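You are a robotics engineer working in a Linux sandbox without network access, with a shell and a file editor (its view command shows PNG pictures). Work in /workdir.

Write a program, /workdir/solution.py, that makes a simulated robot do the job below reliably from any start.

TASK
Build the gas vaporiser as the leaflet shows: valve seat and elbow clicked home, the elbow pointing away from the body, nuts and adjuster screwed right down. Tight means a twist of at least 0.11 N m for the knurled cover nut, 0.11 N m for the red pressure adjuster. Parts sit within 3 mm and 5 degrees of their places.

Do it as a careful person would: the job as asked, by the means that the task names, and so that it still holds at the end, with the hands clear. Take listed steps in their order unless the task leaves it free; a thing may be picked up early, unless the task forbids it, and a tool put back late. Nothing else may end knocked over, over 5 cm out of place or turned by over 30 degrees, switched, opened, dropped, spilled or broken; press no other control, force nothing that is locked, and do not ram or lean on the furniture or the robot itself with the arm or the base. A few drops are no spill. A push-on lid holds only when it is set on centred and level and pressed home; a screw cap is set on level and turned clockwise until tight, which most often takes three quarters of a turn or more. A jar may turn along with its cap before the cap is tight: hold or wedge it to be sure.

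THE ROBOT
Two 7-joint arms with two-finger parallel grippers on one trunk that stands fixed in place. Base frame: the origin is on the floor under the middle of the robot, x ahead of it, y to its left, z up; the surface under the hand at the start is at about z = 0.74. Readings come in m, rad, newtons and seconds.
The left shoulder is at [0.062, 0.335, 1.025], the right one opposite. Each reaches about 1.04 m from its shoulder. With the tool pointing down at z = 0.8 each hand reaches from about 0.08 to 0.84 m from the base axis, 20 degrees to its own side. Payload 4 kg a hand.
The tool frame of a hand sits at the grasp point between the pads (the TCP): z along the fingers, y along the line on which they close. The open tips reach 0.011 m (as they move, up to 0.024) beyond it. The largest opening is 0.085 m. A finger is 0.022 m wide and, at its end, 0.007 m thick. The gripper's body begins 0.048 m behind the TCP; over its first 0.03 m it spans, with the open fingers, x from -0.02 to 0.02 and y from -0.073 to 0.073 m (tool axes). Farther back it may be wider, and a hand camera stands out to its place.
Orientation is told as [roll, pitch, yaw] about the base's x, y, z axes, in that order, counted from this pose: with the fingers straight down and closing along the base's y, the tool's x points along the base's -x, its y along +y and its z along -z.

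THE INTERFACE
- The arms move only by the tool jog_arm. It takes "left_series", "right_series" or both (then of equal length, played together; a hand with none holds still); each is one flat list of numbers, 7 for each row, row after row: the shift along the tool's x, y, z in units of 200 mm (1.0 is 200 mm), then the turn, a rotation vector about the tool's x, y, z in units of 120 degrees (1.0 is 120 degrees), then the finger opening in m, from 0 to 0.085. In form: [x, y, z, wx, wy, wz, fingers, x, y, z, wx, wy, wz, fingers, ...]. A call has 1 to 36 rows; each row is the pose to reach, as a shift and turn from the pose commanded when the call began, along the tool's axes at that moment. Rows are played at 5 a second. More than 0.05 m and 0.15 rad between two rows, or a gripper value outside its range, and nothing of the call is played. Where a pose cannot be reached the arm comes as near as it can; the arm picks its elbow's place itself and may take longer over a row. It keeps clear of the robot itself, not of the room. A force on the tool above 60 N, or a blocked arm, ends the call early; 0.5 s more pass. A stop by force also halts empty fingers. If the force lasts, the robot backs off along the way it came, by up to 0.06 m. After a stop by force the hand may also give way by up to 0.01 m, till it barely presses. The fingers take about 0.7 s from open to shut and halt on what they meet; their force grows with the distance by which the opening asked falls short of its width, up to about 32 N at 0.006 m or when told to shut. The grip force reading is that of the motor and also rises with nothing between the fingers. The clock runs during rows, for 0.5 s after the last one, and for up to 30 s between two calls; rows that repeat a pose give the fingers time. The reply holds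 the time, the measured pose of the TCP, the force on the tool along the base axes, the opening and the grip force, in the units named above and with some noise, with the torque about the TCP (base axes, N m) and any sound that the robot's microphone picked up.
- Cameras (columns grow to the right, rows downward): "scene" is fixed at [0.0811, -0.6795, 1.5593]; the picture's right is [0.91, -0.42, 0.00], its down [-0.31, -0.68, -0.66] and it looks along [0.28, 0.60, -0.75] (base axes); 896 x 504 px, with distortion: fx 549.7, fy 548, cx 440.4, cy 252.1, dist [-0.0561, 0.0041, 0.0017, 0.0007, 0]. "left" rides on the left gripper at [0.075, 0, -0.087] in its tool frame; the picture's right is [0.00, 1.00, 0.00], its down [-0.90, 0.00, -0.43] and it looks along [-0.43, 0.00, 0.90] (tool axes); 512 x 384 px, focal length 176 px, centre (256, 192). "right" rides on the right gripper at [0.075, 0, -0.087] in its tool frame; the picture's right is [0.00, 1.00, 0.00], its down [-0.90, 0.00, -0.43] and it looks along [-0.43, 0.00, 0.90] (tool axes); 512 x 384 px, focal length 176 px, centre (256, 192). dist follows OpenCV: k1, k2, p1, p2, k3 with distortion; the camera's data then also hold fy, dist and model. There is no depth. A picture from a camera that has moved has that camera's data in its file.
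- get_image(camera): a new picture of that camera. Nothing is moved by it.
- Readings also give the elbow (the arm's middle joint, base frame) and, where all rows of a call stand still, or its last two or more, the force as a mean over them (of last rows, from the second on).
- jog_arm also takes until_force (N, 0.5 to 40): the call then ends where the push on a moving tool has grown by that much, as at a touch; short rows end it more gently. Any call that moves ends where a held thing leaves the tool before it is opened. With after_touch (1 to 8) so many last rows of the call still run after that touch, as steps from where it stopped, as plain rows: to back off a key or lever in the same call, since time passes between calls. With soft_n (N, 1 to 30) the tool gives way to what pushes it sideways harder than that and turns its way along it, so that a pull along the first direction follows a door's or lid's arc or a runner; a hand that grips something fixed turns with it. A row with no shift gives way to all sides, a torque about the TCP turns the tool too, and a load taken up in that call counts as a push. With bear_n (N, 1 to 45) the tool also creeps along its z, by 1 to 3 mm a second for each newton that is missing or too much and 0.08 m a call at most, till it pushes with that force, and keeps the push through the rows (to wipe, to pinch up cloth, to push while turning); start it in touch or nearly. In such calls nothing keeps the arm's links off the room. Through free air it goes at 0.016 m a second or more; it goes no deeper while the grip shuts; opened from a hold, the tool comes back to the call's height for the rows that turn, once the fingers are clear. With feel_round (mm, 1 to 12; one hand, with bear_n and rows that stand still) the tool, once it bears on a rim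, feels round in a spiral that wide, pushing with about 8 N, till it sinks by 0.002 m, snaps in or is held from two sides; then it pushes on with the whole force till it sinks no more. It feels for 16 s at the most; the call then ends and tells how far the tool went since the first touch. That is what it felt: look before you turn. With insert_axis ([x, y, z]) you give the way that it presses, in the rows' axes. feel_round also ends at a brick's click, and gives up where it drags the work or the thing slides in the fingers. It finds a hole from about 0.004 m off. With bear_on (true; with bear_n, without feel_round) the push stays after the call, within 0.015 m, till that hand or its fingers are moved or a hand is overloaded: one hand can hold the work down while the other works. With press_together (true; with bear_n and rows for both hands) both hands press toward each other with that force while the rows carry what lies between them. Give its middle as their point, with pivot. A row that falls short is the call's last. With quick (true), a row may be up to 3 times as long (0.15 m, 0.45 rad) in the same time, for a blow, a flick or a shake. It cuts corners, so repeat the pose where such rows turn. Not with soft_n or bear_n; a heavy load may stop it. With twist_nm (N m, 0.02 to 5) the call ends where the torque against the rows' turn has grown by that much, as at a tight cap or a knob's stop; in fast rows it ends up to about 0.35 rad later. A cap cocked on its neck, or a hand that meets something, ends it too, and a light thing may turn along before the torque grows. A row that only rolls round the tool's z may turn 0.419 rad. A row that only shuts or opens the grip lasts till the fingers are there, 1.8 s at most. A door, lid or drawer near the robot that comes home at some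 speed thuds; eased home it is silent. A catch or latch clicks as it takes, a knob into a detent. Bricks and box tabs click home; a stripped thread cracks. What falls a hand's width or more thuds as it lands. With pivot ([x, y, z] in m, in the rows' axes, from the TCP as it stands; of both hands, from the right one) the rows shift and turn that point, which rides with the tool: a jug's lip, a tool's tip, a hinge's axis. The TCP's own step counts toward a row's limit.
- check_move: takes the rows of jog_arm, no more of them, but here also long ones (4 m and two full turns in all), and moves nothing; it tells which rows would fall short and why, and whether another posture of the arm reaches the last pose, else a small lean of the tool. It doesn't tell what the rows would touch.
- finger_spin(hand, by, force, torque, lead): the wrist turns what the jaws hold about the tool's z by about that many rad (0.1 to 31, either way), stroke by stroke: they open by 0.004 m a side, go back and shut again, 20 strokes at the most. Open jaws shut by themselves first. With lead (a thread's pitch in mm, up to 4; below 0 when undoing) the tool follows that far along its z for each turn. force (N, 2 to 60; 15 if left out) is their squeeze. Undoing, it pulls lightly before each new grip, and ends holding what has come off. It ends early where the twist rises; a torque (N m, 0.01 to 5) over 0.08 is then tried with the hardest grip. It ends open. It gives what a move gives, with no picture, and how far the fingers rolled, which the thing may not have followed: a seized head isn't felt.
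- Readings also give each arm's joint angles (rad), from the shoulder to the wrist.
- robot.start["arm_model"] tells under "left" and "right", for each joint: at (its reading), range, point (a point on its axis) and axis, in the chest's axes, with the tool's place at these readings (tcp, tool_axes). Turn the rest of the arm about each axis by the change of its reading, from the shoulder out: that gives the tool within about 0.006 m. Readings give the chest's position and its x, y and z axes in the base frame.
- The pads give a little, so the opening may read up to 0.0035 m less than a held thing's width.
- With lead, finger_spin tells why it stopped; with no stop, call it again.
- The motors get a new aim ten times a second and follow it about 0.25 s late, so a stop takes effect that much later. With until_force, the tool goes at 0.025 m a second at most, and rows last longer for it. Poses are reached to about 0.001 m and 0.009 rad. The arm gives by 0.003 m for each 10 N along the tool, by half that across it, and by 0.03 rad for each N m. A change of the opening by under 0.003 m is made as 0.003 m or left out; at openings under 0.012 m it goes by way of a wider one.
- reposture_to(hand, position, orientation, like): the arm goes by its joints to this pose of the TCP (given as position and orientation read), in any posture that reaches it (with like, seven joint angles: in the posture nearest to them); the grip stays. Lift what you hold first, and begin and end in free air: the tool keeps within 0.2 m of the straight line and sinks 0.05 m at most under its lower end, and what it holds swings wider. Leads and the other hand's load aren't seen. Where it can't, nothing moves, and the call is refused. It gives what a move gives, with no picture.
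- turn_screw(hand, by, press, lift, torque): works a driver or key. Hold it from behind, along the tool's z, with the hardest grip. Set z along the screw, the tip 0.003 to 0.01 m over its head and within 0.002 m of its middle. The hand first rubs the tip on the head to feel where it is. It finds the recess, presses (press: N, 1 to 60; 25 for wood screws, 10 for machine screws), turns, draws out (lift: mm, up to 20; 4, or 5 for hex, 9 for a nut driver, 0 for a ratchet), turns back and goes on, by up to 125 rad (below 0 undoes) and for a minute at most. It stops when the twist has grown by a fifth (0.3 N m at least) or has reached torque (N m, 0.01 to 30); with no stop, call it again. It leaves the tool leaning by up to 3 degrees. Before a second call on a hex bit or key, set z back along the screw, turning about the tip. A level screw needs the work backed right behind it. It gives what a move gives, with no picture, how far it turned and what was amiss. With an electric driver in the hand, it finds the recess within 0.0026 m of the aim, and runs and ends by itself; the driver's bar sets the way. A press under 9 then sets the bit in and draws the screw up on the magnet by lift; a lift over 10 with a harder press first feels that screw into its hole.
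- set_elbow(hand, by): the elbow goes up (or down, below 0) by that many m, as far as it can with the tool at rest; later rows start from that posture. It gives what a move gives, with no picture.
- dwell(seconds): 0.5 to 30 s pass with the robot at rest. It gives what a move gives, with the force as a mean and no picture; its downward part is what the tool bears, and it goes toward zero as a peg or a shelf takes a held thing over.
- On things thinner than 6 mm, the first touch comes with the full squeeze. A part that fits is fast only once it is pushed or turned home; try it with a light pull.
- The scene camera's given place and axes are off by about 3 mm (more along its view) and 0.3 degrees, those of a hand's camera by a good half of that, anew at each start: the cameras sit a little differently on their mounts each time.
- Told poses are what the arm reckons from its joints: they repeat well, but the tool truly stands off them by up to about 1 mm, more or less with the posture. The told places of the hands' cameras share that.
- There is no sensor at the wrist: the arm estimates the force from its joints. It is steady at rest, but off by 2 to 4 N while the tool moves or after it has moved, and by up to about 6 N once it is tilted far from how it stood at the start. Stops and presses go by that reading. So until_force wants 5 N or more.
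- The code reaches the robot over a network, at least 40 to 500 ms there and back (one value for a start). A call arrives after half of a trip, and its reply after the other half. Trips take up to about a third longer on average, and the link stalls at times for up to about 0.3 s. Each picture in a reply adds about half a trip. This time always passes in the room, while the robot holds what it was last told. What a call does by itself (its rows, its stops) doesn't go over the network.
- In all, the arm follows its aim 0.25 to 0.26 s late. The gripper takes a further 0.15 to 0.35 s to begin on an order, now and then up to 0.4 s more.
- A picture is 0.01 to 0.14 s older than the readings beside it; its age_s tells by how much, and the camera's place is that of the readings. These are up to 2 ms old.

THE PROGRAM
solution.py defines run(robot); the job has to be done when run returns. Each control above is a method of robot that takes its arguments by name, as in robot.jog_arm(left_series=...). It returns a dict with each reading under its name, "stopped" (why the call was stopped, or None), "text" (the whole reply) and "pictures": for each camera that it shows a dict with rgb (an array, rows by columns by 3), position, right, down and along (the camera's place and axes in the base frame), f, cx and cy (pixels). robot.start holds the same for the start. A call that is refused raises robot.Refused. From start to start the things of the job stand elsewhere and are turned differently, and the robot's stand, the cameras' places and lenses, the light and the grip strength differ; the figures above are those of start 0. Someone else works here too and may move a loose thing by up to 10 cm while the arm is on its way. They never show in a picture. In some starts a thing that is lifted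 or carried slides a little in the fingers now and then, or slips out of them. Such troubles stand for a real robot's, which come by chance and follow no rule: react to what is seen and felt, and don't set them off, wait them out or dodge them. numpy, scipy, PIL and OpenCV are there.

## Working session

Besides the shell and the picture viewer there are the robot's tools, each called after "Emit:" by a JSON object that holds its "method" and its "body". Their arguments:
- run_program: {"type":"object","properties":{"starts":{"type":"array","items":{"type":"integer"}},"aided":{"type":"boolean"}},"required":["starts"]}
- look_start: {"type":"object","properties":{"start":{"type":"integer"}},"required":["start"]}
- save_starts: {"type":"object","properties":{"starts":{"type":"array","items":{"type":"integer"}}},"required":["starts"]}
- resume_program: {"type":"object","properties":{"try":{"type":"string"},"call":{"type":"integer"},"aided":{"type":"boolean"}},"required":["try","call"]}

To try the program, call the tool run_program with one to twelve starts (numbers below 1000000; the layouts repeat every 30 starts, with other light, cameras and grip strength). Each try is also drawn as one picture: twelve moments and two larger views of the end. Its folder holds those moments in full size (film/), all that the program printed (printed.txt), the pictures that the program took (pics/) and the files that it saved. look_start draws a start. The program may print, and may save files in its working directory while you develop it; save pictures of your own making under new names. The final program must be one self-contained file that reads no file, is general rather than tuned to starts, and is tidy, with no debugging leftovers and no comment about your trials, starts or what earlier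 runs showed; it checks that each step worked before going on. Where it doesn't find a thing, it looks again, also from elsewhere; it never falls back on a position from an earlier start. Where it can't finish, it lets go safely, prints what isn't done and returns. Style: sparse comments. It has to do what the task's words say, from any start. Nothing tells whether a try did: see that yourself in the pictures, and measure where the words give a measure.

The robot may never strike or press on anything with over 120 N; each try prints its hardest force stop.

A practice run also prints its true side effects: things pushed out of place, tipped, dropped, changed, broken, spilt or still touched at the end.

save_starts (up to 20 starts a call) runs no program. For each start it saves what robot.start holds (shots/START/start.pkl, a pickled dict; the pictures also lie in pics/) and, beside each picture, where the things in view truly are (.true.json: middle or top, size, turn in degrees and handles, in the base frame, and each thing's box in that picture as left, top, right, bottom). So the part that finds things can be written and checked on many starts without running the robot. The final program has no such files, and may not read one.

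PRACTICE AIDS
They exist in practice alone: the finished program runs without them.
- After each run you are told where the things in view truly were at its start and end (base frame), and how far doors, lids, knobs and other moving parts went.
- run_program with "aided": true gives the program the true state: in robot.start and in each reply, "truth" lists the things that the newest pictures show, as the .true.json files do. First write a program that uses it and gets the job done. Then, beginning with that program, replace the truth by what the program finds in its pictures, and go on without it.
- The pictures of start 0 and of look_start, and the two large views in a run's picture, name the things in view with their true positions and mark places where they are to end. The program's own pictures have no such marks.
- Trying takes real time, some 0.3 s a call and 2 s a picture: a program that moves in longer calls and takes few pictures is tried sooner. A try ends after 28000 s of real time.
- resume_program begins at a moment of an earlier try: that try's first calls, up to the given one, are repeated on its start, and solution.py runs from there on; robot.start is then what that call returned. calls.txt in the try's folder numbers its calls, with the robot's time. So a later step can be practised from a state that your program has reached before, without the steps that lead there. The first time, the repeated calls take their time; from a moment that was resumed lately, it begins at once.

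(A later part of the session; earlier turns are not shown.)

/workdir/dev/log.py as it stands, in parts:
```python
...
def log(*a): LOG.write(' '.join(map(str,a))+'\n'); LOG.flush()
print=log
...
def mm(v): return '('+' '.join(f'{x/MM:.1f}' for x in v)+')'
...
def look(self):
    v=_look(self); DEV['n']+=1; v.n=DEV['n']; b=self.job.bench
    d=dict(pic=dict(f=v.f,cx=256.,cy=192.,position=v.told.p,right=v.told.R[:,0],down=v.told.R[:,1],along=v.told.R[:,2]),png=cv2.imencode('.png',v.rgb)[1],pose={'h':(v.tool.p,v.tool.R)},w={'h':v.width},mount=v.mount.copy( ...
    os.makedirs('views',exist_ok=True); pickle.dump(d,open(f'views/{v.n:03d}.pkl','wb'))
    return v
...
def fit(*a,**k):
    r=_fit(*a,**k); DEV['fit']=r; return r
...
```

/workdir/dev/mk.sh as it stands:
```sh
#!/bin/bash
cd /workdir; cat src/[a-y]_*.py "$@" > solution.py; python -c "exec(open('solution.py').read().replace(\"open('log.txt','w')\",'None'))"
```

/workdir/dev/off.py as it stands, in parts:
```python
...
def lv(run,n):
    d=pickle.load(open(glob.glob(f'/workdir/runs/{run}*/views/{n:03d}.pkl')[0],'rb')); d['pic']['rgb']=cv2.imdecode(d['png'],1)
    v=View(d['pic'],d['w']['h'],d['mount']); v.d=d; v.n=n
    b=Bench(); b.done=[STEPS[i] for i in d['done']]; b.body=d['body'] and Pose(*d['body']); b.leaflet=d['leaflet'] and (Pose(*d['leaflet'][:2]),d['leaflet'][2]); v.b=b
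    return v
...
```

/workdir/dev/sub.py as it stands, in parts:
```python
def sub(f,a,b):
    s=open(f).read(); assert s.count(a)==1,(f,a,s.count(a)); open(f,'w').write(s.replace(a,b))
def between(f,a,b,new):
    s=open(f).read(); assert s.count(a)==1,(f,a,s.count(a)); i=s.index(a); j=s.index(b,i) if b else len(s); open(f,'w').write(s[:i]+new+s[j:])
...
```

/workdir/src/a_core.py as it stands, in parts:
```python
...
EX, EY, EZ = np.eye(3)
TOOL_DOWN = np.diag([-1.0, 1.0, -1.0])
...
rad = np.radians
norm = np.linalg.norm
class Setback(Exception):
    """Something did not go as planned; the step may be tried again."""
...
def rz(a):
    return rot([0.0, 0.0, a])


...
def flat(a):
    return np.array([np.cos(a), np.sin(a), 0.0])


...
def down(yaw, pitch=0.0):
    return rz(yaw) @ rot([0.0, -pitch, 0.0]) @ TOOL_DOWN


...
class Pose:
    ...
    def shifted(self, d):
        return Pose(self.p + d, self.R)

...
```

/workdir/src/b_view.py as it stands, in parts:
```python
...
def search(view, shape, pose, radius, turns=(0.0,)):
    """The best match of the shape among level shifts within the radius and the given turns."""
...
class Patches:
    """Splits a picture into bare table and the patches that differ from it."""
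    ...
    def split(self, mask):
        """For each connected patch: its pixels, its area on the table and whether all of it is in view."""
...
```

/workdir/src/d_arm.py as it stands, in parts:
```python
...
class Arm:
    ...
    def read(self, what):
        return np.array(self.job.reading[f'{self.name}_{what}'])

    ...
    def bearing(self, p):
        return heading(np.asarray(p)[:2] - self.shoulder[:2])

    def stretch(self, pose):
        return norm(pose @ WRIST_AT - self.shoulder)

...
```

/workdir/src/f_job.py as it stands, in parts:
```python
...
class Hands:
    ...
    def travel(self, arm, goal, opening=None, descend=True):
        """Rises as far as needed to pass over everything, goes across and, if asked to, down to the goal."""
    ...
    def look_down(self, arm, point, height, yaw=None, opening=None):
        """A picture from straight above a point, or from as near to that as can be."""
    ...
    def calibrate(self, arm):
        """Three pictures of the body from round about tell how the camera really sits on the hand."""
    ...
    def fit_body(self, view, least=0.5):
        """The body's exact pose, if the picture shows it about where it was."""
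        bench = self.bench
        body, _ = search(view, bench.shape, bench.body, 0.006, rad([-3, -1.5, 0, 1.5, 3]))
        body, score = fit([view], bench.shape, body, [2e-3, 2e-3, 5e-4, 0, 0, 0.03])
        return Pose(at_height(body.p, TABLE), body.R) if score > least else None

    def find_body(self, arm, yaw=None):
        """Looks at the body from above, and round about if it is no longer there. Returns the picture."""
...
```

```bash
cd /workdir && grep "^cal.* 0\.5[0-9] " runs/0*/log.txt | cut -c1-150; sed -n 408,806p src/f_job.py
```

```text
runs/022_start44/log.txt:cal left (-0.2 -1.6 -0.2) [0.05 0.1  0.05] 0.58 (445.7 57.5)
runs/031_start104/log.txt:cal left (2.1 0.4 -2.7) [ 0.03 -0.08 -0.07] 0.56 (445.0 53.1)
class Job(Hands):
    def __init__(self, robot):
        super().__init__(robot)
        self.hold = None  # how the present step's part was taken
        self.seat = None  # the tool's pose on the body once the present step's part is in
        self.lost = None  # where the present step's part was dropped, till it is found
        self.shaken, self.redone, self.turns = False, set(), 0.0

    @property
    def step(self):
        return next(step for step in STEPS if step not in self.bench.done)

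    def plan(self, step, thing, arms):
        """The easiest way to take a standing part straight to its place: the arm, its pose and that pose on the part."""
        kind, options = step.kind, []
        for arm in arms:
            for side in (0, np.pi):
                grip = Pose((step.shift, 0, kind.tips + tip_reach(kind.width)), down(side))
                first, grasp = min(((self.cost(arm, pose, kind.width + 0.016, thing.original), pose) for pose in
                                    (thing.pose @ Pose((0, 0, 0), rz(turn)) @ grip for turn in kind.turns)),
                                   key=lambda option: option[0])
                then = min(self.placing_cost(arm, step, turn, grip) for turn in step.turns)
                options.append((first + then + 0.4 * (arm is not self.active), arm, grasp, grip))
        best = min(options, key=lambda option: option[0])
        return best[1:] if best[0] < np.inf else (None, None, None)

    def placing_cost(self, arm, step, turn, grip):
        high, low = (self.bench.body @ step.place(z, turn) @ grip for z in (step.entry + 0.04, step.home))
        reaches = arm.reaches(high) and arm.reaches(low)
        return min(20, self.cost(arm, low, step.kind.width + 0.01, body=False)) if reaches else np.inf

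    def recover_stray(self, step, around):
        """Looks from three sides for a part that does not lie plainly on the table, and puts it there."""
        bench, kind, thing = self.bench, step.kind, None
        for _ in range(2):
            arm = self.nearest_arm(around)
            pictures = [Patches(self.look_down(arm, around + 0.045 * flat(a) + 0.03 * flat(yaw_of(arm.aim.R) + np.pi),
                                               0.19 + kind.radius / 2, opening=0.085)) for a in rad([0, 120, 240])]
            bench.body = self.fit_body(pictures[0].view) or bench.find_body(pictures, 0.6) or bench.body
            thing = bench.find_stray(pictures, kind, around, bench.body @ step.place(step.rest)) or thing
            if thing is None or norm(thing.p - around) < 0.04:
                break
            around = thing.p
        if thing:
            self.lost = around if self.lost is None else self.lost
            bench.things = [other for other in bench.things
                            if other.kind is not kind or norm(other.p - thing.p) > kind.radius + 0.005] + [thing]
            try:
                self.retrieve(thing)
            finally:
                bench.forget(thing)
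        self.lost = None
        return thing

    def account_for(self, step):
        """After a drop, finds the part again, and takes back the steps whose parts it has knocked off."""
        bench, kind = self.bench, step.kind
        if self.lost is not None:
            arm, self.last_seen = self.nearest_arm(self.lost), self.lost
            bench.dropped.add(kind)
            known = [thing.p for thing in bench.things]
            bench.notice(Patches(self.look_down(arm, self.lost, 0.2, opening=0.085)))
            if not any(thing.kind is kind and thing.score > (0.7 if kind.rim else 0.45)
                       and all(norm(thing.p - p) > 0.005 for p in known) for thing in bench.things):
                self.recover_stray(step, self.lost)
            self.lost = None
        if self.shaken and bench.done and bench.done[-1].kind in (ROCKER, SPRING, NYLON):
            last = bench.done[-1]
            self.find_body(self.active)
            if not self.sits(self.active, last):
                self.lost = bench.body.p
                bench.done.pop()
                raise Setback(f'the {last.kind.name} was knocked out of its place')
        self.shaken = False

    def fetch(self, step):
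        """Ends with the step's part upright in a hand that reaches its place."""
        bench, kind = self.bench, step.kind
        for _ in range(10):
            known = self.seek(kind)
            if known is None:
                if self.recover_stray(step, bench.body.p):
                    continue
                if kind in bench.dropped and norm(self.last_seen - bench.body.p) < 0.12:
                    self.pull_body(self.last_seen)
                raise Setback(f'the {kind.name} was not found')
            if known.posture == 'upright':
                planned, grasp, _ = self.plan(step, known, self.arms)
                arm = planned or self.nearest_arm(known.p)
            else:
                planned, grasp, arm = None, None, self.arm_to_turn(known)
            thing = self.inspect(arm, known, grasp and yaw_of(grasp.R))
            if thing is None:
                bench.missed.append(known.p)
                if kind in bench.dropped:
                    self.recover_stray(step, known.p)
                continue
            if self.misses > 1:
                self.misses = 0
                self.retrieve(thing)
                continue
            if kind is ELBOW and thing.posture == 'upright' and shows_bore(thing.view, thing.pose):
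                thing.flip()
            _, grasp, grip = self.plan(step, thing, [arm]) if thing.posture == 'upright' else (None, None, None)
            if grasp and kind.necked and kind in bench.dropped and self.upside_down(arm, thing, grasp):
                thing.flip()
            if thing.posture != 'upright':
                self.turn_up(self.arm_to_turn(thing), thing)
            elif grasp:
                hold = self.take(arm, thing, grasp)
                if kind not in (COVER, ELBOW):
                    hold.pose.R = grip.R.T
                hold.pose.p[1] = 0
                hold.pose.p[1] = self.in_hand(arm, arm.look())[1]
                return arm
            elif planned or not self.plan(step, thing, self.arms)[0]:
                self.relocate(arm, thing, lambda there: self.plan(step, there, self.arms)[0])
        raise Setback(f'the {kind.name} could not be taken')

    def line_up(self, arm, step):
        """Brings the held part over its place; returns the tool's pose with the part about to enter."""
        bench, grip = self.bench, arm.hold.pose.inv()
        for _ in range(3):
            turn = min(step.turns, key=lambda turn: self.placing_cost(arm, step, turn, grip))
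            self.in_hand(arm, self.find_body(arm, yaw_of((bench.body @ step.place(0, turn) @ grip).R)))
            if self.placing_cost(arm, step, turn, grip) == np.inf:
                raise Setback(f'the place of the {step.kind.name} is out of reach')
            goal = bench.body @ step.place(step.entry + 0.0025, turn) @ grip
            self.travel(arm, goal, descend=False)
            view = arm.look()
            self.in_hand(arm, view)
            body, score = fit([view], bench.shape, bench.body, [1e-3, 1e-3, 0, 0, 0, 0.005])
            if len(view.outline(bench.shape, body)[0]) < 20 or (score > 0.25 and norm(body.p - bench.body.p) < 0.0025):
                return goal
        raise Setback('the body does not stay in its place')

    def lower(self, arm, step, goal, feel_round):
        """Lowers the held part from a pose till it bears; returns how far it stays above its place."""
        def height():
            return (arm.tool @ arm.hold.pose.p)[2] - TABLE - step.rest

        arm.settle(goal, arm.hold.pose.p)
        arm.feel(arm.aim.shifted(-(height() + 0.005) * EZ), step=0.001)
        for options in ({}, {'feel_round': 2})[:1 + feel_round]:
            if height() > 0.0015:
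                arm.bear(9, **options)
        above = height()
        arm.ease()
        return above

    def insert(self, arm, step):
        """Puts the held part into its place. If it catches, feels round, and then tries rings of spots."""
        for radius, spots in ((0, 0), (0.0009, 6), (0.0017, 10)):
            goal = self.line_up(arm, step)
            over = arm.aim
            shifts = [np.zeros(3)] + [radius * flat(2 * np.pi * i / spots) for i in range(spots)]
            for shift in () if arm.feel(goal.shifted(0.004 * EZ)) else shifts:
                above = self.lower(arm, step, goal.shifted(shift), not spots)
                if abs(above) < 0.0022:
                    return
                arm.go(Pose(at_height(arm.aim.p, goal.p[2] + 0.004), arm.aim.R), step=0.01)
                if not 0 < above < step.entry - step.rest + 0.002:
                    break
            arm.go(Pose(at_height(arm.aim.p, over.p[2]), arm.aim.R), step=0.01)
        self.shaken = True
        raise Setback(f'the {step.kind.name} does not go in')

    def sits(self, arm, step):
        """Whether a picture from where the hand is, or else one from above, shows the part in its place."""
        bench, done = self.bench, self.bench.done
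        bench.done = done if step in done else done + [step]
        try:
            for look in [arm.look] * (step.kind is not COVER) + [lambda: self.find_body(arm)]:
                view = look()
                bench.body = self.fit_body(view) or bench.body
                place = bench.body @ step.place(step.rest)
                pose, score = fit([view], step.kind.shape, place, [1e-3, 1e-3, 0, 0, 0, 0.03 * bool(step.kind.period)])
                if score > 0.25 and norm(pose.p - place.p) < 0.0025 and abs(wrap(pose.yaw - place.yaw)) < rad(4):
                    if step.kind is NYLON:
                        return not shows_bare_spring(view, place)
                    return step.kind is not COVER or shows_spring_seat(view, place)
            return False
        finally:
            bench.done = done

    def regrip(self, arm, step):
        """Shuts the fingers on the inserted part again."""
        if arm.opening < 0.003 < arm.width:
            arm.release(0.006)
        self.find_body(arm, yaw_of((self.bench.body @ self.seat).R))
        width = self.close_on(arm, self.bench.body @ self.seat, step.kind.width + 0.006)
        if abs(width - step.kind.width) > 0.003:
            raise Dropped(f'the {step.kind.name} is not in its place', arm.tool.p)

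    def misalignment(self, arm, step):
        """The angle by which the inserted part is turned from its place; None if it is not seen there."""
        bench, shape = self.bench, step.kind.shape
        self.find_body(arm)
        view = self.look_down(arm, bench.body @ (0.8 * step.place(0).p), 0.2)
        bench.body = self.fit_body(view, 0.6) or bench.body
        place = bench.body @ step.place(step.rest)
        pose, _ = search(view, shape, place, 0.002, rad(np.arange(-90, 91, 2)))
        pose, score = fit([view], shape, pose, [1e-3, 1e-3, 0, 0, 0, 0.05], (2, 1.5, 1.5))
        return wrap(pose.yaw - place.yaw) if score > 0.4 else None

    def align(self, arm, step):
        """Turns the inserted part till it points the right way; once it has clicked, it no longer turns."""
        for _ in range(4):
            error = self.misalignment(arm, step)
            if error is None or abs(error) < rad(2):
                return
            self.regrip(arm, step)
            arm.move(pivoted(arm.aim.p, rz(-np.clip(error, -0.35, 0.35))) @ arm.aim)
            arm.release(0.005)
            arm.rise(0.04)

    def holds_fast(self, arm, step):
        """Tries the inserted part with a light pull, and keeps the fingers shut on it."""
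        self.regrip(arm, step)
        start = arm.aim
        fast = arm.feel(start.shifted(0.005 * EZ), 6, 0.001)
        arm.move(start)
        return fast

    def take_out(self, arm, step, why):
        arm.hold, self.seat, self.shaken = self.hold, None, True
        arm.rise(step.entry - step.rest + 0.005)
        raise Setback(f'the {step.kind.name} {why}')

    def fell_in(self, arm, step):
        """Whether a part that slipped out over its place has come to rest there; if so, takes it again."""
        miss = (self.bench.body @ step.place(step.rest)).p - arm.tool @ self.hold.pose.p
        seat, arm.hold = self.bench.body.inv() @ arm.tool.shifted(miss), None
        if norm(miss[:2]) > 0.006:
            return False
        arm.rise(0.04)
        try:
            if not self.sits(arm, step):
                return False
        except Setback:
            return False
        self.seat = seat
        self.regrip(arm, step)
        return True

    def put_in(self, step):
        """Brings a part to its place. A threaded one stays between the jaws; any other is let go and checked."""
        self.account_for(step)
        arm = self.fetch(step)
        self.clicks, self.turns, self.hold = 0, 0.0, arm.hold
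        try:
            self.insert(arm, step)
            self.seat = self.bench.body.inv() @ arm.tool
        except Dropped:
            if not self.fell_in(arm, step):
                raise
        if step.lead:
            return
        arm.release(0.008 if step.kind.rim else 0.005)
        arm.rise(0.04)
        if step.kind is ELBOW and not self.clicks:
            self.align(arm, step)
        if not self.sits(arm, step) and step not in self.redone:
            self.redone.add(step)
            self.regrip(arm, step)
            if not self.clicks:
                self.take_out(arm, step, 'does not sit right')
            arm.release(0.005)
            arm.rise(0.04)

    def click_home(self, arm, step):
        """Presses on the part with shut fingers. If no click is heard, a light pull tells whether it holds."""
        top = self.bench.body @ step.place(step.rest + step.kind.height + tip_reach(0))
        press = min((top @ Pose((0, 0, 0), down(side)) for side in (0, np.pi)),
                    key=lambda pose: self.cost(arm, pose, 0, body=False) + abs(arm.winding(pose) - arm.winding(arm.aim)))
        self.travel(arm, press, 0, descend=False)
        arm.grip(0)
        arm.feel(press.shifted(-0.008 * EZ), 6, 0.002)
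        if abs(arm.tool.p[2] - press.p[2]) < 0.004:
            for force in (32, 40, 45):
                arm.bear(force)
                if self.clicks:
                    break
            arm.ease()
        arm.rise(0.04)
        if not self.clicks:
            if not self.holds_fast(arm, step):
                self.take_out(arm, step, 'did not click')
            arm.release(0.005)
            arm.rise(0.04)

    def tighten(self, arm, step):
        """Gives the thread a last turn while pressing the body to the table, then tries the twist."""
        arm.grip(0)
        arm.bear(8)
        arm.play([arm.aim @ Pose((0, 0, 0), rz(rad(a))) for a in (0, 3, 6, 9, 12, 12)], bear_n=8)
        arm.ease()
        arm.grip(step.kind.width + 0.008)
        return arm.spin(0.2, 0.13, step.lead)[1] and arm.width > step.kind.width / 2

    def screw_down(self, arm, step):
        """Runs the thread down two turns at a time, the hand going down with it, till it is tight."""
        travel = (step.rest - step.home) / MM / step.lead
        limit, doubts = max(self.turns, travel) + 4, 0
        if arm.opening > 0 or arm.width < step.kind.width / 2:
            self.regrip(arm, step)
        while self.turns < limit and doubts < 3:
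            rolled, seated = arm.spin(4 * np.pi, 0.08, step.lead)
            self.turns += max(0.25, rolled / (2 * np.pi))
            self.seat.p[2] = step.rest + self.hold.pose.p[2] - 0.7 * step.lead * MM * min(self.turns, travel)
            if arm.width < step.kind.width / 2 or (seated and self.turns < travel - 2.5):
                doubts += 1
                self.regrip(arm, step)
                continue
            arm.go(Pose(at_height(arm.aim.p, TABLE + self.seat.p[2]), down(yaw_of(arm.aim.R))))
            if seated and self.tighten(arm, step):
                return arm.rise(0.04)
        if not self.holds_fast(arm, step):
            self.take_out(arm, step, 'does not take the thread')
        raise Setback(f'the {step.kind.name} does not come down tight')

    def install(self):
        step = self.step
        if self.seat is None:
            self.put_in(step)
        if step.lead:
            self.screw_down(self.active, step)
        elif step.clicks:
            self.click_home(self.active, step)
        self.bench.done.append(step)
        self.seat = None

    def recover(self, error):
        """Gets clear and puts down what is still in the hand."""
        arm = self.active
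        if isinstance(error, Dropped):
            arm.hold, self.seat, self.lost = None, None, error.where
            self.shaken |= norm(self.lost - self.bench.body.p) < 0.08 + self.step.kind.radius
        if not arm.hold and arm.tool.p[2] < TABLE + 0.14:
            if arm.opening < 0.003 < arm.width:
                arm.grip(arm.width + 0.006)
            arm.move(arm.aim.shifted(0.05 * EZ), step=0.02)
            arm.resync()
        if isinstance(error, Stalled):
            self.park(arm)
        if arm.hold:
            self.lost = None
            try:
                self.put_aside(arm)
            except Blocked:
                self.lost = at_height(arm.tool.p, TABLE)
                arm.release(0.008)
                raise

    def attempt(self, action):
        error = None
        for _ in range(10):
            try:
                if error and self.active:
                    self.recover(error)
                return action()
            except Setback as setback:
                print(f'Trying again: {setback}')
                error = setback
        raise error

    def prepare(self):
        for arm in self.arms:
            arm.repose(arm.parking)
        self.active = None
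        self.survey()
        for arm in self.arms[::-1]:
            self.calibrate(arm)

    def build(self):
        self.attempt(self.prepare)
        for _ in range(2 * len(STEPS)):
            self.attempt(self.install)
            if len(self.bench.done) == len(STEPS):
                return
        raise Setback('parts keep coming out of their places')

    def stand_clear(self):
        arm = self.active
        for action in (lambda: self.recover(None), lambda: arm.hold and arm.release(0.008), lambda: self.park(arm)):
            try:
                action()
            except Setback as setback:
                print(setback)


def run(robot):
    job = Job(robot)
    try:
        job.build()
    except Setback as error:
        print('Not done:', ', '.join(step.kind.name for step in STEPS if step not in job.bench.done), f'({error})')
    if job.active:
        job.stand_clear()
```

```bash
cd /workdir && sed -n 212,224p src/e_bench.py; cat > /tmp/a.py <<'E'
exec(open('/workdir/dev/off.py').read())
import time,os
rng=np.random.default_rng(0)
def cal(vs,b,body,starts,reaches):
    m=vs[0].mount; fits=[]
    for s in starts:
        m[:]=(*s,0,0,0)
        p,sc=fit(vs,b.shape,body,[5e-3,5e-3,0,0,0,0.1],reaches,[3e-3]*3+[rad(0.2)]*3)
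        fits.append((sc,p,m.copy()))
    return max(fits,key=lambda f:f[0])
S={'one':([(0,0,0)],(4,4,3,3,2,2,1.5,1.5)),'wide':([(0,0,0)],(8,8,6,6,4,4,3,3,2,2,1.5,1.5)),
   'z3':([(0,0,z) for z in (-5e-3,0,5e-3)],(8,8,6,6,4,4,3,3,2,2,1.5,1.5)),
   'x12':(list(product((-3e-3,3e-3),(-3e-3,3e-3),(-5e-3,0,5e-3))),(8,8,6,6,4,4,3,3,2,2,1.5,1.5))}
bad={k:0 for k in S}; n=0; sc=[]; T={k:0 for k in S}; ms=[]
for d in sorted(glob.glob('/workdir/runs/0[23]*/log.txt'))[-45:]+['/workdir/runs/022_start44/log.txt']:
    run=d.split('/')[-2]; L=open(d).read().split('\n')
    for i,l in enumerate(L):
        if l.startswith('cal') and 'body v' in L[i-1]:
            k=int(re.search(r'body v(\d+)',L[i-1]).group(1))
            try: vs=[lv(run+'',k+j) for j in (1,2,3)]
            except Exception: continue
            m=np.zeros(6)
            for v in vs: v.mount=m
            b=vs[0].b
            s0,p0,m0=cal(vs,b,b.body,*S['x12']); sc.append(s0); ms.append(m0)
            if s0-float(l.split(']')[1].split()[0])>0.03: print(run,l,s0,(m0*1e3).round(1))
            # hard case: mount far off, body a little off
            want=rng.normal(0,1,3)*(2e-3,2e-3,4e-3)
            for v in vs: v.told=v.told@Pose(m0[:3]-want)
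            body=Pose(p0.p+np.r_[rng.normal(0,3e-3,2),0],rz(rng.normal(0,0.03))@p0.R); n+=1
            for key in S:
                t=time.time(); s,p,mm=cal(vs,b,body,*S[key]); T[key]+=time.time()-t
                if norm(mm[:3]-want)>1e-3:
                    bad[key]+=1
                    if key=='x12': print('  bad',run,(want*1e3).round(1),(mm[:3]*1e3).round(1),round(s,2))
print(n,bad,{k:round(t/n,2) for k,t in T.items()},np.percentile(sc,[0,5,50]).round(2),(np.std(ms,0)*1e3).round(2),(np.abs(ms).max(0)*1e3).round(1))
E
python /tmp/a.py
```

```text
            self.things = [old for old in self.things if old not in same] + [new]

    def find_body(self, pictures, best_score=0.4):
        best, rim = None, (COVER_FOOT + EAR, 57.5) if self.stage == 'covered' else (RIM, 58)
        for patches in pictures:
            for pixels, area, _ in patches.split(self.before_leaflet(patches)):
                if 0.008 < area < 0.06:
                    pose, score = match_round(patches.view, pixels, self.shape, rim, 360)
                    if score > best_score and patches.view.sees(pose @ (np.r_[SPIGOT_AT, SPIGOT_TOP] * MM)):
                        best, best_score = pose, score
        return best

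    def find_leaflet(self, pictures):
  bad 029_start54 [2.4 1.3 2.2] [-3.4 -3.2 -0.2] 0.59
031_start104 cal left (2.1 0.4 -2.7) [ 0.03 -0.08 -0.07] 0.56 (445.0 53.1) 0.8839547581206771 [ 1.8  0.2  5.4  0.6  0.2 -0.2]
  bad 031_start106 [ 0.3  2.8 -1.6] [-3.9 -1.8 -3.2] 0.59
022_start44 cal left (-0.2 -1.6 -0.2) [0.05 0.1  0.05] 0.58 (445.7 57.5) 0.8767398842255287 [-0.1 -3.6 -1.6  3.9  0.4  0.1]
92 {'one': 44, 'wide': 3, 'z3': 2, 'x12': 2} {'one': 0.07, 'wide': 0.11, 'z3': 0.32, 'x12': 1.27} [0.8  0.81 0.89] [1.12 1.16 1.93 1.98 1.5  0.72] [2.7 3.6 7.4 6.7 4.1 2.1]
```

```bash
cd /workdir && cp -r src /tmp/src_bak6 && cat > /tmp/e.py <<'E'
exec(open('/workdir/dev/sub.py').read())
between(F,'    def calibrate(self, arm):','    def fit_body(self, view, least=0.5):','''    def calibrate(self, arm):
        """Three pictures of the body from round about tell how the camera really sits on the hand."""
        bench, reaches = self.bench, (8, 8, 6, 6, 4, 4, 3, 3, 2, 2, 1.5, 1.5)
        for least in (0.72, 0.72, 0.66):
            arm.mount[:] = 0
            bench.body = bench.find_body([Patches(self.look_down(arm, bench.body.p, 0.25, opening=0.085))]) or bench.body
            too_far = max(0, arm.stretch(Pose(bench.body.p, TOOL_DOWN)) - 0.66)
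            centre = bench.body.p - too_far * flat(arm.bearing(bench.body.p))
            views, fits = [], []
            for yaw in rad([90, 180, 270])[::arm.side] + arm.bearing(centre):
                self.travel(arm, Pose(centre + 0.095 * EZ, down(yaw)), 0.085)
                views.append(arm.look())
            for shift, depth in product((0 * EX, EX, -EX, EY, -EY), (-0.005, 0, 0.005)):
                arm.mount[:] = 0, 0, depth, 0, 0, 0
                body, score = fit(views, bench.shape, bench.body.shifted(0.005 * shift), [5e-3, 5e-3, 0, 0, 0, 0.1],
                                  reaches, [3e-3] * 3 + [rad(0.2)] * 3)
                fits.append((score, body, arm.mount.copy()))
            score, body, arm.mount[:] = max(fits, key=lambda option: option[0])
            if score > least:
                bench.body = body
                return
        raise Setback(f'the {arm.name} camera does not show the body clearly')

''')
E
cat dev/sub.py; python /tmp/e.py; grep -n "def calibrate" -A28 src/f_job.py | tail -8; grep -n "cal" dev/log.py | cut -c1-200
```

```text
def sub(f,a,b):
    s=open(f).read(); assert s.count(a)==1,(f,a,s.count(a)); open(f,'w').write(s.replace(a,b))
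def between(f,a,b,new):
    s=open(f).read(); assert s.count(a)==1,(f,a,s.count(a)); i=s.index(a); j=s.index(b,i) if b else len(s); open(f,'w').write(s[:i]+new+s[j:])
A,B,C,D,E,F=['/workdir/src/'+n for n in ('a_core.py','b_view.py','c_parts.py','d_arm.py','e_bench.py','f_job.py')]
151-        raise Setback(f'the {arm.name} camera does not show the body clearly')
152-
153-    def fit_body(self, view, least=0.5):
154-        """The body's exact pose, if the picture shows it about where it was."""
155-        bench = self.bench
156-        body, _ = search(view, bench.shape, bench.body, 0.006, rad([-3, -1.5, 0, 1.5, 3]))
157-        body, score = fit([view], bench.shape, body, [2e-3, 2e-3, 5e-4, 0, 0, 0.03])
158-        return Pose(at_height(body.p, TABLE), body.R) if score > least else None
12:    def __init__(s,robot): s.r=robot; s.start=robot.start; s.Refused=robot.Refused; s.calls=open('trace.txt','w'); s.n=0
14:        def call(**kw):
26:                s.calls.write(line+'\n'); s.calls.flush()
31:        return call
69:hook(Hands,'calibrate',None,lambda j,r,c,a:log('cal',a.name,mm(a.mount[:3]),np.degrees(a.mount[3:]).round(2),round(DEV['fit'][1],2),mm(j.bench.body.p[:2])))
```

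```bash
cd /workdir && cat > /tmp/a.py <<'E'
exec(open('/workdir/dev/off.py').read())
import time,os
rng=np.random.default_rng(1)
def cal(vs,b,body):
    m=vs[0].mount; fits=[]
    for shift, depth in product((0 * EX, EX, -EX, EY, -EY), (-0.005, 0, 0.005)):
        m[:]=0,0,depth,0,0,0
        p,sc=fit(vs,b.shape,body.shifted(0.005*shift),[5e-3,5e-3,0,0,0,0.1],(8,8,6,6,4,4,3,3,2,2,1.5,1.5),[3e-3]*3+[rad(0.2)]*3)
        fits.append((sc,p,m.copy()))
    return max(fits,key=lambda f:f[0])
bad=n=0; sc=[]
for d in sorted(glob.glob('/workdir/runs/0[23]*/log.txt'))[-45:]+['/workdir/runs/022_start44/log.txt']:
    run=d.split('/')[-2]; L=open(d).read().split('\n')
    for i,l in enumerate(L):
        if l.startswith('cal') and 'body v' in L[i-1]:
            k=int(re.search(r'body v(\d+)',L[i-1]).group(1))
            try: vs=[lv(run+'',k+j) for j in (1,2,3)]
            except Exception: continue
            m=np.zeros(6)
            for v in vs: v.mount=m
            b=vs[0].b
            s0,p0,m0=cal(vs,b,b.body); sc.append(s0)
            want=rng.normal(0,1,3)*(2e-3,2e-3,4e-3)
            for v in vs: v.told=v.told@Pose(m0[:3]-want)
            body=Pose(p0.p+np.r_[rng.normal(0,4e-3,2),0],rz(rng.normal(0,0.04))@p0.R); n+=1
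            s,p,mm=cal(vs,b,body)
            if norm(mm[:3]-want)>1e-3:
                bad+=1; print('  bad',run,(want*1e3).round(1),(mm[:3]*1e3).round(1),round(s,2),((body.p-p0.p)*1e3).round(1))
print(n,bad,np.percentile(sc,[0,5,50]).round(2))
E
python /tmp/a.py
```

```text
92 0 [0.8  0.81 0.89]
```

```bash
cd /workdir && bash dev/mk.sh dev/log.py
```

```text
(no output)
```

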